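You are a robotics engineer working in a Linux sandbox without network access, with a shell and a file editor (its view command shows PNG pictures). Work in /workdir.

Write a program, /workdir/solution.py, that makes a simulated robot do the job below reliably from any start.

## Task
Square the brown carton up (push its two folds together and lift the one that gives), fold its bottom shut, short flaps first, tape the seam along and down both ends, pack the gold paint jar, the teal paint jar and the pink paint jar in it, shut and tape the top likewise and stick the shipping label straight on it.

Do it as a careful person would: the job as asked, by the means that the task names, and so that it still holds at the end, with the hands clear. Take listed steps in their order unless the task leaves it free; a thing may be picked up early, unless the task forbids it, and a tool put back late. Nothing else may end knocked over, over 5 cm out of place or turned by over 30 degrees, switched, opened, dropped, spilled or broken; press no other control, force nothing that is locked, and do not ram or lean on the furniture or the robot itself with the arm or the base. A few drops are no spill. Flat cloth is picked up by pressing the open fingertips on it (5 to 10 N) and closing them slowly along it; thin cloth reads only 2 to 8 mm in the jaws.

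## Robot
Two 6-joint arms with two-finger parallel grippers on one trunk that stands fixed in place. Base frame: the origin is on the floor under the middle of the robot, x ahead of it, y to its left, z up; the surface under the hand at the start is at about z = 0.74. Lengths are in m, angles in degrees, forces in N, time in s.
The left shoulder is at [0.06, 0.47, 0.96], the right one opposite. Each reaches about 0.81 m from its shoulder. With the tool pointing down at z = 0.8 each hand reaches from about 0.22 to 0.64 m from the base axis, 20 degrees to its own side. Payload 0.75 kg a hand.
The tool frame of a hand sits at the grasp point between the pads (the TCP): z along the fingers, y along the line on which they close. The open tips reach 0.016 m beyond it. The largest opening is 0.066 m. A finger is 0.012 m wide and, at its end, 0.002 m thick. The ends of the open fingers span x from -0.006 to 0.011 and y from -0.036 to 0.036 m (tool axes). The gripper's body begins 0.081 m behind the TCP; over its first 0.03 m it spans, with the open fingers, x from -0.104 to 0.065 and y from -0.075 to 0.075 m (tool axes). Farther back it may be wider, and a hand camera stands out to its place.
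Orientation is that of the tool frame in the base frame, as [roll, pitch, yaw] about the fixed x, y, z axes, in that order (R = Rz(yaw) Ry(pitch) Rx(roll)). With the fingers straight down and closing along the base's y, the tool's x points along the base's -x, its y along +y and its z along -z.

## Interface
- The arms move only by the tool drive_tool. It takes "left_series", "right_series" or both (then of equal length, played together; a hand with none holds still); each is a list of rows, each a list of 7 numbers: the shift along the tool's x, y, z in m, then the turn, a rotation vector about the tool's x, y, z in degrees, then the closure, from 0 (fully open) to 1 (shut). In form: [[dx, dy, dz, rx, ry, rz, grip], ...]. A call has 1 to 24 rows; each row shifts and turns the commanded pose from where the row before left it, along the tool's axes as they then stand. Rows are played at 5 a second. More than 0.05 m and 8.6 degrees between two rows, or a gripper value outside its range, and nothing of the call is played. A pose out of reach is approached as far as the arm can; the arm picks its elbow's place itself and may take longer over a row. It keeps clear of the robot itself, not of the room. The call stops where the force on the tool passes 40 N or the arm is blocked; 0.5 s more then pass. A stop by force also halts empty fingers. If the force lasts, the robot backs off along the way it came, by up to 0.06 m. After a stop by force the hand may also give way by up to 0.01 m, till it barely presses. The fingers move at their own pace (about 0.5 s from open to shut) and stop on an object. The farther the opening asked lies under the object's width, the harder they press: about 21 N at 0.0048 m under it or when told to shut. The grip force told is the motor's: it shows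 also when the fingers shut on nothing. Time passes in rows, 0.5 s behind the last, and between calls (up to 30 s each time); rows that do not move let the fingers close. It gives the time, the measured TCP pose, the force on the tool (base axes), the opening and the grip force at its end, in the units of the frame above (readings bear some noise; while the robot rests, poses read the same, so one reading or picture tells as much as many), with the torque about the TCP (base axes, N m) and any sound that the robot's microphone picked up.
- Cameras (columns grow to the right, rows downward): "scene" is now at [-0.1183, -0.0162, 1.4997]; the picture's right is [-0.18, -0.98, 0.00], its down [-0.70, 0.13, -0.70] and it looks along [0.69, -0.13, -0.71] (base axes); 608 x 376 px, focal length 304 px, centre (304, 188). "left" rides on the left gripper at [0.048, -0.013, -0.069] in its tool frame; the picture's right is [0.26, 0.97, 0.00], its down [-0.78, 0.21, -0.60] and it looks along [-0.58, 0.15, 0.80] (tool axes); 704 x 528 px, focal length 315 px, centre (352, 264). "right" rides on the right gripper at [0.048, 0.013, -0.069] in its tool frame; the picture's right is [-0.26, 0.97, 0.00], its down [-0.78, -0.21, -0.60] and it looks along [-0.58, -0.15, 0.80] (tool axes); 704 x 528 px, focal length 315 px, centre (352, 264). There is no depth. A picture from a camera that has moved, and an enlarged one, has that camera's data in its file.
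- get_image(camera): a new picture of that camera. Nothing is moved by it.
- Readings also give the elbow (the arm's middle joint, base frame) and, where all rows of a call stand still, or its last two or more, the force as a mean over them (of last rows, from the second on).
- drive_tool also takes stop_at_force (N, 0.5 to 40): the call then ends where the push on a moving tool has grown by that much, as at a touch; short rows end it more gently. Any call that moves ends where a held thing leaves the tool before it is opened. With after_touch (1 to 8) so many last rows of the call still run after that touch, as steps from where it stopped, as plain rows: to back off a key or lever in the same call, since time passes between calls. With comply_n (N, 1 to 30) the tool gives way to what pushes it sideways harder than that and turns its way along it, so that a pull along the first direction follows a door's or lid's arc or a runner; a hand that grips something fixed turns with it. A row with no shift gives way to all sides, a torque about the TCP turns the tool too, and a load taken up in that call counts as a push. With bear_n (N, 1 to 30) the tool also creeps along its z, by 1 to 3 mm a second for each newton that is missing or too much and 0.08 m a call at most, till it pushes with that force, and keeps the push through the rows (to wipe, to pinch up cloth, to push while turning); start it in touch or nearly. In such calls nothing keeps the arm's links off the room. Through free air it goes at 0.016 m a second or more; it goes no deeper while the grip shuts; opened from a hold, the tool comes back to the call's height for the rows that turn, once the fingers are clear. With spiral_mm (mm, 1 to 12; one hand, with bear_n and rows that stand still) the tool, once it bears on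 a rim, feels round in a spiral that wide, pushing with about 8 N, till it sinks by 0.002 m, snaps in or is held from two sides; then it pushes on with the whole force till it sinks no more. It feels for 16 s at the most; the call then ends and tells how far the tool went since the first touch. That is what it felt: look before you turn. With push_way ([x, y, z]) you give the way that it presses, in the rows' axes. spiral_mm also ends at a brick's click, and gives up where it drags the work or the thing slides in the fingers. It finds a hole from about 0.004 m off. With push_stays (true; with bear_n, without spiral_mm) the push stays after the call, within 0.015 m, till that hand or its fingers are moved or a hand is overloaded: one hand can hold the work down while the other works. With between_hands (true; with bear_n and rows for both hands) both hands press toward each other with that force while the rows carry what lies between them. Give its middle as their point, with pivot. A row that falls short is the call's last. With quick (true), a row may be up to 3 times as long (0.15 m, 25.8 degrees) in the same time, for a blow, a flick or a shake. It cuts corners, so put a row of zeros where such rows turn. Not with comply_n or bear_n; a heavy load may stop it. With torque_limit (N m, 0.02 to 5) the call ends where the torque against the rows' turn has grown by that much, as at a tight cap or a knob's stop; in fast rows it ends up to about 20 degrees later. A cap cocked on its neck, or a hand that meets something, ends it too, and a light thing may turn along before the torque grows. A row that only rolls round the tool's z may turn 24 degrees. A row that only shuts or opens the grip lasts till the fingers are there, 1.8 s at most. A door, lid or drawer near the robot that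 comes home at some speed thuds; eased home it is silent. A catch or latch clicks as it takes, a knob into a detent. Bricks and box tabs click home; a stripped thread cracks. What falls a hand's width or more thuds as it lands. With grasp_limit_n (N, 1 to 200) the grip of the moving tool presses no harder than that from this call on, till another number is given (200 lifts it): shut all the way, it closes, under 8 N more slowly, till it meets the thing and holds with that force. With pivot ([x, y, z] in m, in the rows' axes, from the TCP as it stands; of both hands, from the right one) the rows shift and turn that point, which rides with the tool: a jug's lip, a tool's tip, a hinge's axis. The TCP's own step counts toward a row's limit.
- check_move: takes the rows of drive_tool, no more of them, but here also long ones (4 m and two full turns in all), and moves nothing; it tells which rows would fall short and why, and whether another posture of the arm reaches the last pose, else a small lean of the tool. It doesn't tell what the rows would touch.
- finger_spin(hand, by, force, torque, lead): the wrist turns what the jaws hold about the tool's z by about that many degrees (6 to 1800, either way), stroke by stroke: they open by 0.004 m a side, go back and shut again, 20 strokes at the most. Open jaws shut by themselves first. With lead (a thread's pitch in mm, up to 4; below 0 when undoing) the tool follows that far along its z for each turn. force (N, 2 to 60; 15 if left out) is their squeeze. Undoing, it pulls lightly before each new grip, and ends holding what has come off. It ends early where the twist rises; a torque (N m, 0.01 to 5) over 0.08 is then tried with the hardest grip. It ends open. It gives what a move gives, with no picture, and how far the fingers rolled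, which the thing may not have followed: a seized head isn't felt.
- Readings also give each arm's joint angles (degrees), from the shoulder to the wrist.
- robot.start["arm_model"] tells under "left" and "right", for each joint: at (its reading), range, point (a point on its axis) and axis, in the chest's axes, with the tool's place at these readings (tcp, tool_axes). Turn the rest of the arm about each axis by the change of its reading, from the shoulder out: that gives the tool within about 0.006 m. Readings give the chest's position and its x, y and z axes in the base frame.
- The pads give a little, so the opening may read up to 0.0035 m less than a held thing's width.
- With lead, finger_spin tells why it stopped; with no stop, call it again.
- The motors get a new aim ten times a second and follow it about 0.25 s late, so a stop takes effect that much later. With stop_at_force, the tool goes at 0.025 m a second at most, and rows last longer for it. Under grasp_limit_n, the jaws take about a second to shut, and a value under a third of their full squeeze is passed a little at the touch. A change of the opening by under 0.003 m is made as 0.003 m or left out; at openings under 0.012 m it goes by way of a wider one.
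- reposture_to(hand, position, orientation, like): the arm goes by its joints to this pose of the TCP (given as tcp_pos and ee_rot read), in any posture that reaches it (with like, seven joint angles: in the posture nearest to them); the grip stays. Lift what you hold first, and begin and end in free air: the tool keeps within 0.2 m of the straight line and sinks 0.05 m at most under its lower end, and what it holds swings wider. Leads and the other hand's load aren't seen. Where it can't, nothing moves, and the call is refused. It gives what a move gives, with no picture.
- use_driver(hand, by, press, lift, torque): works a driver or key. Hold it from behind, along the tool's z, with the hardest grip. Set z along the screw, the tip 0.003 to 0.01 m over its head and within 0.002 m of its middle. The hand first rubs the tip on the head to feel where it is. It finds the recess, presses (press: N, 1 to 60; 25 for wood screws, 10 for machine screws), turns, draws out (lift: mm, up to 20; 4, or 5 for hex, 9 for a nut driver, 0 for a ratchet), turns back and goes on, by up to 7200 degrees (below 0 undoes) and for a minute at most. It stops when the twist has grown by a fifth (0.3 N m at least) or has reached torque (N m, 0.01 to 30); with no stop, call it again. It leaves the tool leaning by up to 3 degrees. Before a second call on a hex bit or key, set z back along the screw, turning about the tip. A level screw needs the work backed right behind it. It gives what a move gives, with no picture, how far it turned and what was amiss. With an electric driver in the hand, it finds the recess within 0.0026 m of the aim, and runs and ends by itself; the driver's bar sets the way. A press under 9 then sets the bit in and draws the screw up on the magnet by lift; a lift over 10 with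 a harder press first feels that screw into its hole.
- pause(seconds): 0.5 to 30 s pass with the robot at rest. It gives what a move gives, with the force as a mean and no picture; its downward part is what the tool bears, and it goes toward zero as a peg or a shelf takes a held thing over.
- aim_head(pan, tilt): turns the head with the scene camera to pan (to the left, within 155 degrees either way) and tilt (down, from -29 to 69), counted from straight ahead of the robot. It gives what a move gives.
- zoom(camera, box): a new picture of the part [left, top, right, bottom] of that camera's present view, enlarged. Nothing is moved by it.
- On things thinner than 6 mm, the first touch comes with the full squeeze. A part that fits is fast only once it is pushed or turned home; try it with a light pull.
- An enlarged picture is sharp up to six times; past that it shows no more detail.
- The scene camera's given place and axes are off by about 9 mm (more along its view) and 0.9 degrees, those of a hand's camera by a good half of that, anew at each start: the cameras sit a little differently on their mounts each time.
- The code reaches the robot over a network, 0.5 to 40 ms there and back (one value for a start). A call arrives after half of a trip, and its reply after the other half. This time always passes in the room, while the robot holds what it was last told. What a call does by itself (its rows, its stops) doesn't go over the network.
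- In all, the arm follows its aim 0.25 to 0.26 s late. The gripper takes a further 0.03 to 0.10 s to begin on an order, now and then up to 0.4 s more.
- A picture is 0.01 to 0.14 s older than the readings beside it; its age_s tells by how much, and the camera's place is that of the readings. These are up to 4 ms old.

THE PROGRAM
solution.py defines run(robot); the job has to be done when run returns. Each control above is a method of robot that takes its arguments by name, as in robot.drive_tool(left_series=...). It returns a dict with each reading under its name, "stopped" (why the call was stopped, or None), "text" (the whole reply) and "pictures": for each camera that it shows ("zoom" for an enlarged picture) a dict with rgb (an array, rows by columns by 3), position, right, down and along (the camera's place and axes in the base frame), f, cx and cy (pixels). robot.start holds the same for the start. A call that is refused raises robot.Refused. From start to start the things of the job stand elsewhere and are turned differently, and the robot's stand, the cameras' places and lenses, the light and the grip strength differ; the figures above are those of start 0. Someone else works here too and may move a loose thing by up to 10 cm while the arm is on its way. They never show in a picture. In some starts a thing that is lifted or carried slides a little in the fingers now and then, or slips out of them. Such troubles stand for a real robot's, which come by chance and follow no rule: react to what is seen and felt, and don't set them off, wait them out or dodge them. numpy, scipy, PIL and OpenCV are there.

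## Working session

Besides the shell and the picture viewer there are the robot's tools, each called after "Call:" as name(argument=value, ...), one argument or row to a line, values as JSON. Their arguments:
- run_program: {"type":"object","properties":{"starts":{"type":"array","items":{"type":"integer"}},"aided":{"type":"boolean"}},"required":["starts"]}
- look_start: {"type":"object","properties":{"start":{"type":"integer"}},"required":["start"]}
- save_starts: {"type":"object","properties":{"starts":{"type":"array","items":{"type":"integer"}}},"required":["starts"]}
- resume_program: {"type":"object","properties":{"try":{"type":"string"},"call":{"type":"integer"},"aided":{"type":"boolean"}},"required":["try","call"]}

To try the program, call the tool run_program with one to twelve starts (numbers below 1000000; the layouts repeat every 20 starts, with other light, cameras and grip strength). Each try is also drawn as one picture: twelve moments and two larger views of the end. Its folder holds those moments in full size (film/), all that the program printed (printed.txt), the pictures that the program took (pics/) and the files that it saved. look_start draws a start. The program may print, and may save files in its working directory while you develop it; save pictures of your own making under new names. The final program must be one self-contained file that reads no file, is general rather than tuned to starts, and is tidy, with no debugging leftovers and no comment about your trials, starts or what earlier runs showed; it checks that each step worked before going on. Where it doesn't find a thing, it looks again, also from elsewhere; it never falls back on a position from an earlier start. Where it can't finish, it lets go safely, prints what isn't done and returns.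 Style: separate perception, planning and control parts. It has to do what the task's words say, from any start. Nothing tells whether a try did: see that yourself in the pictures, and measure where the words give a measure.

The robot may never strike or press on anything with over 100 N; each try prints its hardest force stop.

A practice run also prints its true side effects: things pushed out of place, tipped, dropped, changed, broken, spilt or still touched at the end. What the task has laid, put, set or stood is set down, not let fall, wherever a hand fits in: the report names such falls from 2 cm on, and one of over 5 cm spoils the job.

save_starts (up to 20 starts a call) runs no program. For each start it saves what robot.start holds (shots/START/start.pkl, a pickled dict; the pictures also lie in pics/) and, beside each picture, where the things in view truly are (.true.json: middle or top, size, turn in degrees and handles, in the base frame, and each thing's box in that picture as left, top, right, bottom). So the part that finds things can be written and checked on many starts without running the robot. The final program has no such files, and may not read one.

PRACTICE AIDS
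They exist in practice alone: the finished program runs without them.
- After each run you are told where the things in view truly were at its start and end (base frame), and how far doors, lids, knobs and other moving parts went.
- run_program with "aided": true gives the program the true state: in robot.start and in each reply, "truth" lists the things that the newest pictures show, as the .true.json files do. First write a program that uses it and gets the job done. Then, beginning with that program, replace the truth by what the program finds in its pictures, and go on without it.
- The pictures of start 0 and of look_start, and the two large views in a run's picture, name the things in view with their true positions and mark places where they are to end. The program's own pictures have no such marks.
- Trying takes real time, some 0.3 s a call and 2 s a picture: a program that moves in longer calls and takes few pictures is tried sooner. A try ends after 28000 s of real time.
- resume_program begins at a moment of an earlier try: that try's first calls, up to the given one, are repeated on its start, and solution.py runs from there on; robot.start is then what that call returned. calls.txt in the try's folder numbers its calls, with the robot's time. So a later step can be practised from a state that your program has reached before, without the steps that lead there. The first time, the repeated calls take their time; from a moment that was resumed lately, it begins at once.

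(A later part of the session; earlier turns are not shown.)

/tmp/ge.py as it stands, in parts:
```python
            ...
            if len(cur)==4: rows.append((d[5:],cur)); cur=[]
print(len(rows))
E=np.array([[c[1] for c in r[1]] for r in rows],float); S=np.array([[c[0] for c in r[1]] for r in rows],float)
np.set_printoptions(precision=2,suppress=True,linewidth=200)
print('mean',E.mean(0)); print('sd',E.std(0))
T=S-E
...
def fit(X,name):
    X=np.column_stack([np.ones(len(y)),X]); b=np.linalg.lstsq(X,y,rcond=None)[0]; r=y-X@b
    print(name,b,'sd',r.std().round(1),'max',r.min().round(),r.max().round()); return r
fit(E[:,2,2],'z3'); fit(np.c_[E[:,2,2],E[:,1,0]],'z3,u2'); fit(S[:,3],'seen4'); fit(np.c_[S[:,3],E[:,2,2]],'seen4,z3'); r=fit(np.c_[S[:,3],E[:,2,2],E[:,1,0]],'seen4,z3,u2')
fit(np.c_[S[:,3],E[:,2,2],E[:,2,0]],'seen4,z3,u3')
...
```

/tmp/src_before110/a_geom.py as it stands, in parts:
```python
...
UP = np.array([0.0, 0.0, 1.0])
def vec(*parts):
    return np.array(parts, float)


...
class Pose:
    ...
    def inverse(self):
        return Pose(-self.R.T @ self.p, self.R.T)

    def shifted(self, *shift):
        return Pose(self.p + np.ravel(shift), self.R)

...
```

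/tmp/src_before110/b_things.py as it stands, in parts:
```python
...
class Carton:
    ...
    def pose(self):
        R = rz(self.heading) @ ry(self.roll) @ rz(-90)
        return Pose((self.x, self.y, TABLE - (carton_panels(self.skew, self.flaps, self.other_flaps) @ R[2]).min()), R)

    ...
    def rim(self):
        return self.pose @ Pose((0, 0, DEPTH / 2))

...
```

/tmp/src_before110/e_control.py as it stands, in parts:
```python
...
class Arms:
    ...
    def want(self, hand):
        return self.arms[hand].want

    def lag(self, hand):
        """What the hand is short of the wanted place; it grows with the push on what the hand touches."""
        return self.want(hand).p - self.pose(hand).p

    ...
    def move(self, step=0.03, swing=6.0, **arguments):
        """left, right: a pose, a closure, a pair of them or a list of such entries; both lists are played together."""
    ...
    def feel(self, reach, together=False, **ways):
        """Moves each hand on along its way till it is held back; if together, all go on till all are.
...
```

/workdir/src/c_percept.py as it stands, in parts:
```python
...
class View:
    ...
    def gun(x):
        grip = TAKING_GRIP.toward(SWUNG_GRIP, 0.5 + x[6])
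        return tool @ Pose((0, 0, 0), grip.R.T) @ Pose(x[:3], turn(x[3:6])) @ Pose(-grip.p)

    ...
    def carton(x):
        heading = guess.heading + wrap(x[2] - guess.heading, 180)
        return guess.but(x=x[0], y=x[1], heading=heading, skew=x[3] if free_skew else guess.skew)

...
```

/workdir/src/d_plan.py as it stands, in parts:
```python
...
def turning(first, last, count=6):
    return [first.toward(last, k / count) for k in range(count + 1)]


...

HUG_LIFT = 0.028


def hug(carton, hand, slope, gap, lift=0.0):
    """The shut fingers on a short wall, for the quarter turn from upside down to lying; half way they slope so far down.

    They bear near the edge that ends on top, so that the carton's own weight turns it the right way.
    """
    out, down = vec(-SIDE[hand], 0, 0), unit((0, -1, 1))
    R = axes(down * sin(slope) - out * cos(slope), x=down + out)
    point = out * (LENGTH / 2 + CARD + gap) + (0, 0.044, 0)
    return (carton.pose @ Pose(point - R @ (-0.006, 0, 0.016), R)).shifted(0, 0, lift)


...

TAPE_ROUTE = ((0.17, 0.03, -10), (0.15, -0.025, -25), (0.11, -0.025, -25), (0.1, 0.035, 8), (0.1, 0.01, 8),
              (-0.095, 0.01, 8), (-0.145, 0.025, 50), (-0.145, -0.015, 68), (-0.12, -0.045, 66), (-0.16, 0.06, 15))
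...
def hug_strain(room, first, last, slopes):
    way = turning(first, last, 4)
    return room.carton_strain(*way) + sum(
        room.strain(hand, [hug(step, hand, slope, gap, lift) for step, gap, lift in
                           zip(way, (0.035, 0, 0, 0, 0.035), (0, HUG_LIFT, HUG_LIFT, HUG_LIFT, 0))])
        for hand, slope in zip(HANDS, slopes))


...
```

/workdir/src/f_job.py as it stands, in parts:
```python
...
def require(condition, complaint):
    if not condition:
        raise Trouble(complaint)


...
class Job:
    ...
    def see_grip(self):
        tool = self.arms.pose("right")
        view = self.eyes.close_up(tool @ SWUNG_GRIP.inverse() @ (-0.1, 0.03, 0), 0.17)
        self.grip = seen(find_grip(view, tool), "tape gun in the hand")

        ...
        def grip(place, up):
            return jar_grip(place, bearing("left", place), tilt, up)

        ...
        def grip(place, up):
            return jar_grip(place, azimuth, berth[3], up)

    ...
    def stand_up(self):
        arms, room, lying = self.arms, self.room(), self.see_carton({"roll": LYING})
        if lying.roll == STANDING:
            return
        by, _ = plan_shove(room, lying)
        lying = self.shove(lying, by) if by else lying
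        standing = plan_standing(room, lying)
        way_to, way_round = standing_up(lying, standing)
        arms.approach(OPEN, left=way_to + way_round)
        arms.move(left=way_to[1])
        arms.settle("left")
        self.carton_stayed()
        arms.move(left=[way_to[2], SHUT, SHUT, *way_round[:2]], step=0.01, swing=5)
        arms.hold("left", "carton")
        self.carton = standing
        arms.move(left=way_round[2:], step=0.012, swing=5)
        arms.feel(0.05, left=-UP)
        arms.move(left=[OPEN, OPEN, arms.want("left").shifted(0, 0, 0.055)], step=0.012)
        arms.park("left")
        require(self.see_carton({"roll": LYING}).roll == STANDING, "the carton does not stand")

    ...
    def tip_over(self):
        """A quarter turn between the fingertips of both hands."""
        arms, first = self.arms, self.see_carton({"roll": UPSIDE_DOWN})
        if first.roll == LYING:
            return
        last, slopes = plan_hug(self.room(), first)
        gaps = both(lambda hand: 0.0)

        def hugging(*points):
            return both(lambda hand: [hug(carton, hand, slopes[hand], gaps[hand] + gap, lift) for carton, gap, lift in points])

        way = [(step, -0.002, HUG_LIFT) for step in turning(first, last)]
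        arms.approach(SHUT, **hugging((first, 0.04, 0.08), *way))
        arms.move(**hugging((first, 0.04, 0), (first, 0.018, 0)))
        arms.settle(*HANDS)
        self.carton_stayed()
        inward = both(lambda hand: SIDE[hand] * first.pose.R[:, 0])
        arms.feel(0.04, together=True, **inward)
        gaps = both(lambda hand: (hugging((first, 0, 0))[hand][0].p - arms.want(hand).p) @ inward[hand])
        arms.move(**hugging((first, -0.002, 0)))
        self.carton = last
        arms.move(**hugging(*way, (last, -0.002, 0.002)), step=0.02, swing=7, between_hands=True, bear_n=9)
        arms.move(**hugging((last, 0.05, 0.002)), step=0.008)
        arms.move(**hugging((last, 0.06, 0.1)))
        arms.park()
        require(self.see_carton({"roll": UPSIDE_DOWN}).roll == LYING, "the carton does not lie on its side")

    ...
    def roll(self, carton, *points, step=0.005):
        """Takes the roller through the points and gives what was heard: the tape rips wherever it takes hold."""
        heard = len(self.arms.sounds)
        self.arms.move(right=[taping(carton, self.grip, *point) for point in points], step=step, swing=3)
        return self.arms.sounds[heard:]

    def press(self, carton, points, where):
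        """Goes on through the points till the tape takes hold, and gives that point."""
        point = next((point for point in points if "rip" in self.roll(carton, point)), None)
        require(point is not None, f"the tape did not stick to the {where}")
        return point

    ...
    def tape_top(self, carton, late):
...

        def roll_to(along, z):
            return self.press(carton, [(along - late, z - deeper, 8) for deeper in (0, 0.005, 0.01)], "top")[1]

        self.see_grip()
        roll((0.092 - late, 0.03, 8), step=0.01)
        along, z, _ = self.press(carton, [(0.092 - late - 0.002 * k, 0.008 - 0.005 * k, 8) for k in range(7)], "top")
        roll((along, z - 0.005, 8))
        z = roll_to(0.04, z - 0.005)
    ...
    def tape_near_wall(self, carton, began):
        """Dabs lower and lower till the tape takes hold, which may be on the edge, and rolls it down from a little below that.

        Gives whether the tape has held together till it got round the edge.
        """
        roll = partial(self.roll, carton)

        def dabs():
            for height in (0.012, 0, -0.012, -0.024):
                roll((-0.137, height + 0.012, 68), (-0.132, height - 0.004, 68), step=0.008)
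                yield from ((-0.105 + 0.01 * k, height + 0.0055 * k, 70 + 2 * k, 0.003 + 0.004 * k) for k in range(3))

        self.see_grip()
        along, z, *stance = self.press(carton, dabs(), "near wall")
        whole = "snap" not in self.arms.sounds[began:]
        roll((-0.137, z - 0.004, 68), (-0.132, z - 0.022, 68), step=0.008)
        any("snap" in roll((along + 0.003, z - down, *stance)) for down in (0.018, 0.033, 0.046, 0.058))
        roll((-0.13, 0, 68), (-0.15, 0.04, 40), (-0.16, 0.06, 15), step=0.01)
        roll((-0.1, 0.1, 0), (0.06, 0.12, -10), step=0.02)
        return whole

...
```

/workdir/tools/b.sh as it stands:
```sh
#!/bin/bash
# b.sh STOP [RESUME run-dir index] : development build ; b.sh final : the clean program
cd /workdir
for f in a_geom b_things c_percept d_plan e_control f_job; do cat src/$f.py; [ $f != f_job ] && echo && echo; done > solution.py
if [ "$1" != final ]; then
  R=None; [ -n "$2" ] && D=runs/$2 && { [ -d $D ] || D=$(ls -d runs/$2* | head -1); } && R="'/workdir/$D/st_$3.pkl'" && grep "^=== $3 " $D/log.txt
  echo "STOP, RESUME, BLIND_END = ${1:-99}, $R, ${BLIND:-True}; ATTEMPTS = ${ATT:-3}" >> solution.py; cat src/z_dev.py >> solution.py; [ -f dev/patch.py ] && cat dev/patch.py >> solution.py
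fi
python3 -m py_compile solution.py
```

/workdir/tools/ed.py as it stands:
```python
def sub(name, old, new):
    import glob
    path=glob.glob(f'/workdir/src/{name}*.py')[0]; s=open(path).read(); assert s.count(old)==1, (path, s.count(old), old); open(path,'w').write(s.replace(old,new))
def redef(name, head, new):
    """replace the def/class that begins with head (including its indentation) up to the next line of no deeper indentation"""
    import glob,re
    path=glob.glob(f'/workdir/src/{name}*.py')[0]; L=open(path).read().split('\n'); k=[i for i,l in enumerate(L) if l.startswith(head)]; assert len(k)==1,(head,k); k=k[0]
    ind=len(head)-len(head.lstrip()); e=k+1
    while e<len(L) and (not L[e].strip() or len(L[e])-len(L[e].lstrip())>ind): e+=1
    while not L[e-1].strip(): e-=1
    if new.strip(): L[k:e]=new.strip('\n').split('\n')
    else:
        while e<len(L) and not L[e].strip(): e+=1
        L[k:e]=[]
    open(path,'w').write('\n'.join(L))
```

```bash
cd /workdir; for d in runs/108_start* runs/110_start* runs/111_start*; do awk '/^===/{on=($0~/^=== 9 /)} on' $d/log.txt | grep -E "plan_hug|tip_over" | awk -v d=${d#runs/} '/plan_hug/&&!n{n=1; match($0,/C\[[^]]*\]h-?[0-9]+/); plan=substr($0,RSTART,RLENGTH); gsub(/np.float64/,""); match($0,/left.*}/); sl=substr($0,RSTART,RLENGTH); gsub(/[^0-9. ]/,"",sl); gsub(/\.[0-9]+/,"",sl)} {L[NR]=$0} /hrt\[-?[0-9]+ -[0-9][0-9] /&&!done{done=1; s=L[NR-1]; t=$0; gsub(/ [a-z][a-z][a-z]=-?[0-9]+| w0.0| p\[[^]]*\]| r\[[^]]*\]|#[0-9]+ tip_over:[0-9]+/,"",t); gsub(/ [a-z][a-z][a-z]=-?[0-9]+| w0.0| p\[[^]]*\]|#[0-9]+ tip_over:[0-9]+| F\[[^]]*\]|\|\|.*/,"",s); gsub(/ F\[[^]]*\]/,"",t); print d, plan, sl, s, "=>", t}'; done | sed -E 's/ +/ /g; s/_start/./' | cut -c1-190
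```

```text
108.61 C[408 -30]h8 48 42 |l e[-8 -2 -5] |r e[6 -5 -2] => |l e[12 2 -11] |r e[-4 -6 -4] || C[384 -33 829] hrt[4 -76 0] sk0 
108.64 C[404 -40]h6 48 42 |l e[-8 -1 -4] |r e[8 -7 -2] => |l e[10 11 -10] |r e[-1 -16 -4] || C[411 -42 822] hrt[4 -90 2] sk2 
108.65 C[411 -30]h8 48 41 |l e[-9 -2 -1] |r e[9 -6 0] => |l e[11 13 -11] |r e[5 -18 7] || C[415 -33 818] hrt[12 -90 0] sk-0 
108.66 C[408 -30]h8 48 42 |l e[-9 -1 -4] |r e[8 -6 0] => |l e[15 2 1] |r e[-5 -9 -5] || C[410 -34 818] hrt[-1 -90 0] sk1 
108.67 C[411 -30]h8 48 41 |l e[-8 0 -2] |r e[6 -3 0] => |l e[13 15 -8] |r e[1 -20 -4] || C[416 -35 829] hrt[6 -80 1] sk-0 
108.68 C[408 -30]h8 48 42 |l e[-9 -3 -1] |r e[7 -5 0] => |l e[12 3 -9] |r e[-3 -7 -3] || C[395 -34 818] hrt[4 -90 0] sk-1 
108.70 C[408 -30]h8 48 42 |l e[-10 -2 0] |r e[10 -7 1] => |l e[18 -4 42] |r e[2 -17 5] || C[401 -43 818] hrt[7 -90 0] sk-0 
108.71 C[408 -30]h8 48 42 |l e[-9 -1 -4] |r e[7 -6 0] => |l e[8 11 -11] |r e[0 -15 -5] || C[396 -33 822] hrt[8 -92 1] sk0 
108.73 C[408 -30]h8 48 42 |l e[-8 -2 -3] |r e[7 -4 0] => |l e[14 8 1] |r e[-2 -15 -6] || C[417 -33 818] hrt[2 -90 0] sk-0 
108.75 C[418 -67]h5 44 42 |l e[-9 -2 -1] |r e[9 -6 0] => |l e[12 8 5] |r e[1 -17 -4] || C[418 -71 823] hrt[2 -85 0] sk2 
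108.78 C[408 -30]h8 48 42 |l e[-10 -2 -2] |r e[8 -4 -1] => |l e[9 14 -11] |r e[5 -17 6] || C[394 -38 825] hrt[11 -80 0] sk-2 
108.80 C[408 -30]h8 48 42 |l e[-8 -2 0] |r e[7 -6 0] => |l e[11 4 -10] |r e[-1 -10 -3] || C[396 -33 819] hrt[10 -90 0] sk1 
110.61 C[408 -30]h8 48 42 |l e[-9 0 -5] |r e[9 -7 0] => |l e[10 3 -10] |r e[-2 -9 -6] || C[386 -35 826] hrt[5 -81 0] sk1 
110.68 C[408 -30]h8 48 42 |l e[-9 -2 -1] |r e[7 -5 0] => |l e[11 4 -9] |r e[-3 -7 -5] || C[397 -33 818] hrt[4 -90 0] sk-1 
110.73 C[408 -30]h8 48 42 |l e[-9 -1 -3] |r e[6 -4 0] => |l e[17 9 1] |r e[-3 -15 -7] || C[402 -33 832] hrt[4 -63 0] sk2 
110.84 C[404 -50]h6 48 42 |l e[-7 0 -4] |r e[6 -4 -2] => |l e[13 10 -11] |r e[-3 -12 -4] || C[411 -51 822] hrt[3 -90 2] sk2 
110.87 C[411 -30]h8 48 41 |l e[-7 0 -3] |r e[6 -4 -1] => |l e[14 15 -11] |r e[0 -20 -4] || C[419 -35 828] hrt[6 -83 2] sk-1 
110.89 C[408 -30]h8 48 42 |l e[-8 -2 -2] |r e[9 -7 0] => |l e[7 10 -11] |r e[7 -17 8] || C[392 -38 830] hrt[14 -70 0] sk0 
110.92 C[411 -30]h8 48 41 |l e[-7 -1 -5] |r e[7 -4 1] => |l e[14 5 -12] |r e[-4 -8 -4] || C[422 -32 818] hrt[2 -90 0] sk-2 
110.99 C[426 -30]h6 48 42 |l e[-10 -2 -5] |r e[9 -7 1] => |l e[9 -15 -4] |r e[-3 18 41] || C[407 -56 819] hrt[10 -90 0] sk2 
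111.100 C[408 -30]h8 48 42 |l e[-7 -1 0] |r e[7 -7 0] => |l e[9 4 -11] |r e[0 -8 0] || C[396 -33 818] hrt[11 -90 0] sk-0 
111.112 C[415 -20]h8 48 42 |l e[-8 -2 -3] |r e[7 -5 0] => |l e[21 3 7] |r e[-1 -11 -4] || C[426 -24 818] hrt[2 -90 0] sk-0 
111.116 C[440 -67]h3 44 42 |l e[-7 -2 -1] |r e[8 -6 1] => |l e[14 5 4] |r e[-1 -14 -5] || C[438 -70 825] hrt[0 -84 1] sk2 
111.117 C[411 -30]h8 48 42 |l e[-8 -1 -4] |r e[7 -4 0] => |l e[11 6 -9] |r e[0 -10 -2] || C[405 -38 824] hrt[5 -90 3] sk-1 
111.118 C[408 -30]h8 48 42 |l e[-9 -2 -1] |r e[5 -3 -1] => |l e[10 12 -11] |r e[1 -16 -1] || C[400 -38 818] hrt[11 -90 0] sk-2 
111.65 C[411 -30]h8 48 42 |l e[-10 -3 0] |r e[8 -5 0] => |l e[10 13 -11] |r e[5 -17 6] || C[409 -34 818] hrt[13 -90 0] sk-0 
111.66 C[408 -30]h8 48 42 |l e[-9 -3 -4] |r e[8 -5 -1] => |l e[26 -56 -5] |r e[-7 59 51] || C[349 -101 823] hrt[40 -84 0] sk-2 
111.82 C[408 -30]h8 48 42 |l e[-7 -2 0] |r e[5 -3 -1] => |l e[11 9 -11] |r e[2 -13 7] || C[403 -36 818] hrt[12 -90 0] sk-1 
111.83 C[408 -30]h8 48 42 |l e[-11 -2 -4] |r e[7 -7 0] => |l e[22 -49 -6] |r e[-15 51 55] || C[355 -82 820] hrt[33 -88 0] sk-1 
111.84 C[408 -40]h6 48 42 |l e[-9 -1 -5] |r e[9 -5 0] => |l e[10 11 -11] |r e[1 -14 -3] || C[414 -42 823] hrt[6 -90 3] sk1 
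111.94 C[408 -30]h8 48 42 |l e[-8 -1 -3] |r e[5 -4 -1] => |l e[14 12 -2] |r e[0 -15 4] || C[410 -32 828] hrt[3 -76 0] sk-0 
111.99 C[430 -30]h6 48 42 |l e[-7 -1 -3] |r e[6 -5 0] => |l e[11 -14 -4] |r e[-5 18 45] || C[416 -48 819] hrt[9 -90 0] sk2 
```

```bash
cd /workdir; python3 - <<'E'
s=open('/tmp/ge.py').read()
s=s[:s.index("fit(E[:,2,2],'z3')")].replace("print(len(rows))","rows=[r for r in rows if r[1][3][0][0]<0]; print(len(rows))").replace("print('mean',E.mean(0)); print('sd',E.std(0))","")+'''
fit(S[:,3,1],'v'); fit(S[:,3,1:],'v,z'); fit(S[:,3],'u,v,z'); print(S[:,3].mean(0),S[:,3].std(0))
'''
exec(s)
E
```

```text
83
true 4th mean [-144.9    -3.99   12.11] sd [ 9.72 10.36 10.89]
v [-4.04 -0.55] sd 5.5 max -9.0 18.0
v,z [-9.34 -0.62  0.39] sd 5.1 max -10.0 12.0
u,v,z [-48.65  -0.3   -0.65  -0.04] sd 4.7 max -11.0 13.0
[-145.55   -7.33   12.07] [10.85 12.4   5.63]
```

```bash
cd /workdir; cp -r src /tmp/src_111; python3 - <<'E'
exec(open('tools/ed.py').read())
sub('d_','(0, 0.044, 0)','(0, 0.036, 0)')
sub('d_','HUG_LIFT = 0.028\n','HUG_LIFTS = (0.028, 0.028, 0.028, 0.027, 0.024, 0.018, 0.01)\n')
sub('d_','(0, HUG_LIFT, HUG_LIFT, HUG_LIFT, 0))])','(0, *HUG_LIFTS[1::2], 0))])')
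sub('f_','way = [(step, -0.002, HUG_LIFT) for step in turning(first, last)]','way = [(step, -0.002, lift) for step, lift in zip(turning(first, last), HUG_LIFTS)]')
sub('d_','''TAPE_ROUTE = (''','''def unseen_drop(carton, gun):
    """How much lower the roller is before the near wall than it looks from the head; it sinks as it strays back and aside."""
    along, across, _ = carton.rim.inverse() @ gun.p
    return -0.3 * (along + 0.145) - 0.65 * (across + 0.007)


TAPE_ROUTE = (''')
redef('f_','    def press','''    def press(self, carton, points, where, firm=lambda: False):
        """Goes on through the points till the tape takes hold or the push is firm, and gives that point."""
        point = next((point for point in points if "rip" in self.roll(carton, point) or firm()), None)
        require(point is not None, f"the tape did not stick to the {where}")
        return point
''')
sub('f_','''        def roll_to(along, z):
            return self.press(carton, [(along - late, z - deeper, 8) for deeper in (0, 0.005, 0.01)], "top")[1]

        self.see_grip()
        roll((0.092 - late, 0.03, 8), step=0.01)
        along, z, _ = self.press(carton, [(0.092 - late - 0.002 * k, 0.008 - 0.005 * k, 8) for k in range(7)], "top")
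''','''        def press(points):
            return self.press(carton, points, "top", lambda: arms.lag("right")[2] < free - 0.0095)

        def roll_to(along, z):
            return press([(along - late, z - deeper, 8) for deeper in (0, 0.005, 0.01)])[1]

        self.see_grip()
        roll((0.092 - late, 0.03, 8), step=0.01)
        free = arms.lag("right")[2]
        along, z, _ = press([(0.092 - late - 0.002 * k, 0.008 - 0.005 * k, 8) for k in range(7)])
''')
sub('f_','''        arms.feel(0.05, left=-UP)
        arms.move(left=arms.want("left").shifted(0, 0, -0.004))
''','''        for _ in range(2):
            arms.feel(0.05, left=-UP)
''')
sub('f_','''        def dabs():
            for height in (0.012, 0, -0.012, -0.024):''','''        def dabs(drop):
            for height in drop + vec(0.006, -0.006, -0.018):''')
sub('f_','''self.press(carton, dabs(), "near wall")''','''self.press(carton, dabs(unseen_drop(carton, self.arms.pose("right") @ self.grip.inverse())), "near wall")''')
E
grep -n "def tape_near_wall" -A22 src/f_job.py; grep -h "tape_top" runs/111_start*/log.txt | grep -oE "tape_top:203[12] \|l p\[[^]]*\] e\[[^]]*\] .*F\[[^]]*\]" | grep 2032 | sed -E 's/.* e\[/e[/' | tr '\n' ' '
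```

```text
508:    def tape_near_wall(self, carton, began):
509-        """Dabs lower and lower till the tape takes hold, which may be on the edge, and rolls it down from a little below that.
510-
511-        Gives whether the tape has held together till it got round the edge.
512-        """
513-        roll = partial(self.roll, carton)
514-
515-        def dabs(drop):
516-            for height in drop + vec(0.006, -0.006, -0.018):
517-                roll((-0.137, height + 0.012, 68), (-0.132, height - 0.004, 68), step=0.008)
518-                yield from ((-0.105 + 0.01 * k, height + 0.0055 * k, 70 + 2 * k, 0.003 + 0.004 * k) for k in range(3))
519-
520-        self.see_grip()
521-        along, z, *stance = self.press(carton, dabs(unseen_drop(carton, self.arms.pose("right") @ self.grip.inverse())), "near wall")
522-        whole = "snap" not in self.arms.sounds[began:]
523-        roll((-0.137, z - 0.004, 68), (-0.132, z - 0.022, 68), step=0.008)
524-        any("snap" in roll((along + 0.003, z - down, *stance)) for down in (0.018, 0.033, 0.046, 0.058))
525-        roll((-0.13, 0, 68), (-0.15, 0.04, 40), (-0.16, 0.06, 15), step=0.01)
526-        roll((-0.1, 0.1, 0), (0.06, 0.12, -10), step=0.02)
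527-        return whole
528-
529-    def shut_and_tape(self):
530-        arms, carton = self.arms, self.fold_longs(self.see_carton({"flaps": SHORTS_IN}, {"flaps": HALF_SHUT}))
e[0 0 0] F[12 -11 1] e[-18 16 7] F[-11 14 5] e[0 0 7] F[3 2 12] e[0 -1 8] F[4 -3 9] e[-1 -1 7] F[3 -3 9] e[0 -2 9] F[1 -1 10] e[0 -2 9] F[2 0 9] e[0 -3 9] F[6 -6 10] e[0 -1 7] F[-5 5 8] e[0 -2 9] F[7 -5 11] e[0 -1 7] F[1 0 8] e[-1 -2 8] F[5 -2 13] e[-1 -1 8] F[-3 6 9] e[0 -3 8] F[5 -3 10] e[0 -2 8] F[4 -2 9] e[-1 -1 7] F[2 0 8] e[0 0 7] F[-1 4 8] e[-1 -2 9] F[4 -2 10] e[1 -1 8] F[0 1 8] e[-1 -2 8] F[6 -4 10] e[0 -2 8] F[0 0 8] e[-1 -1 7] F[0 2 8] e[0 -1 8] F[-2 4 10] e[0 -1 7] F[2 -2 7] e[0 -1 8] F[1 0 9] e[0 -2 8] F[2 -2 8] 
```

```bash
cd /workdir; python3 - <<'E'
exec(open('tools/ed.py').read())
sub('f_','''        def dabs(drop):
''','''        def dabs():
''')
sub('f_','''        along, z, *stance = self.press(carton, dabs(unseen_drop(carton, self.arms.pose("right") @ self.grip.inverse())), "near wall")
''','''        drop = unseen_drop(carton, self.arms.pose("right") @ self.grip.inverse())
        along, z, *stance = self.press(carton, dabs(), "near wall")
''')
E
ATT=4 BLIND=False tools/b.sh 99
```

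```text
(no output)
```

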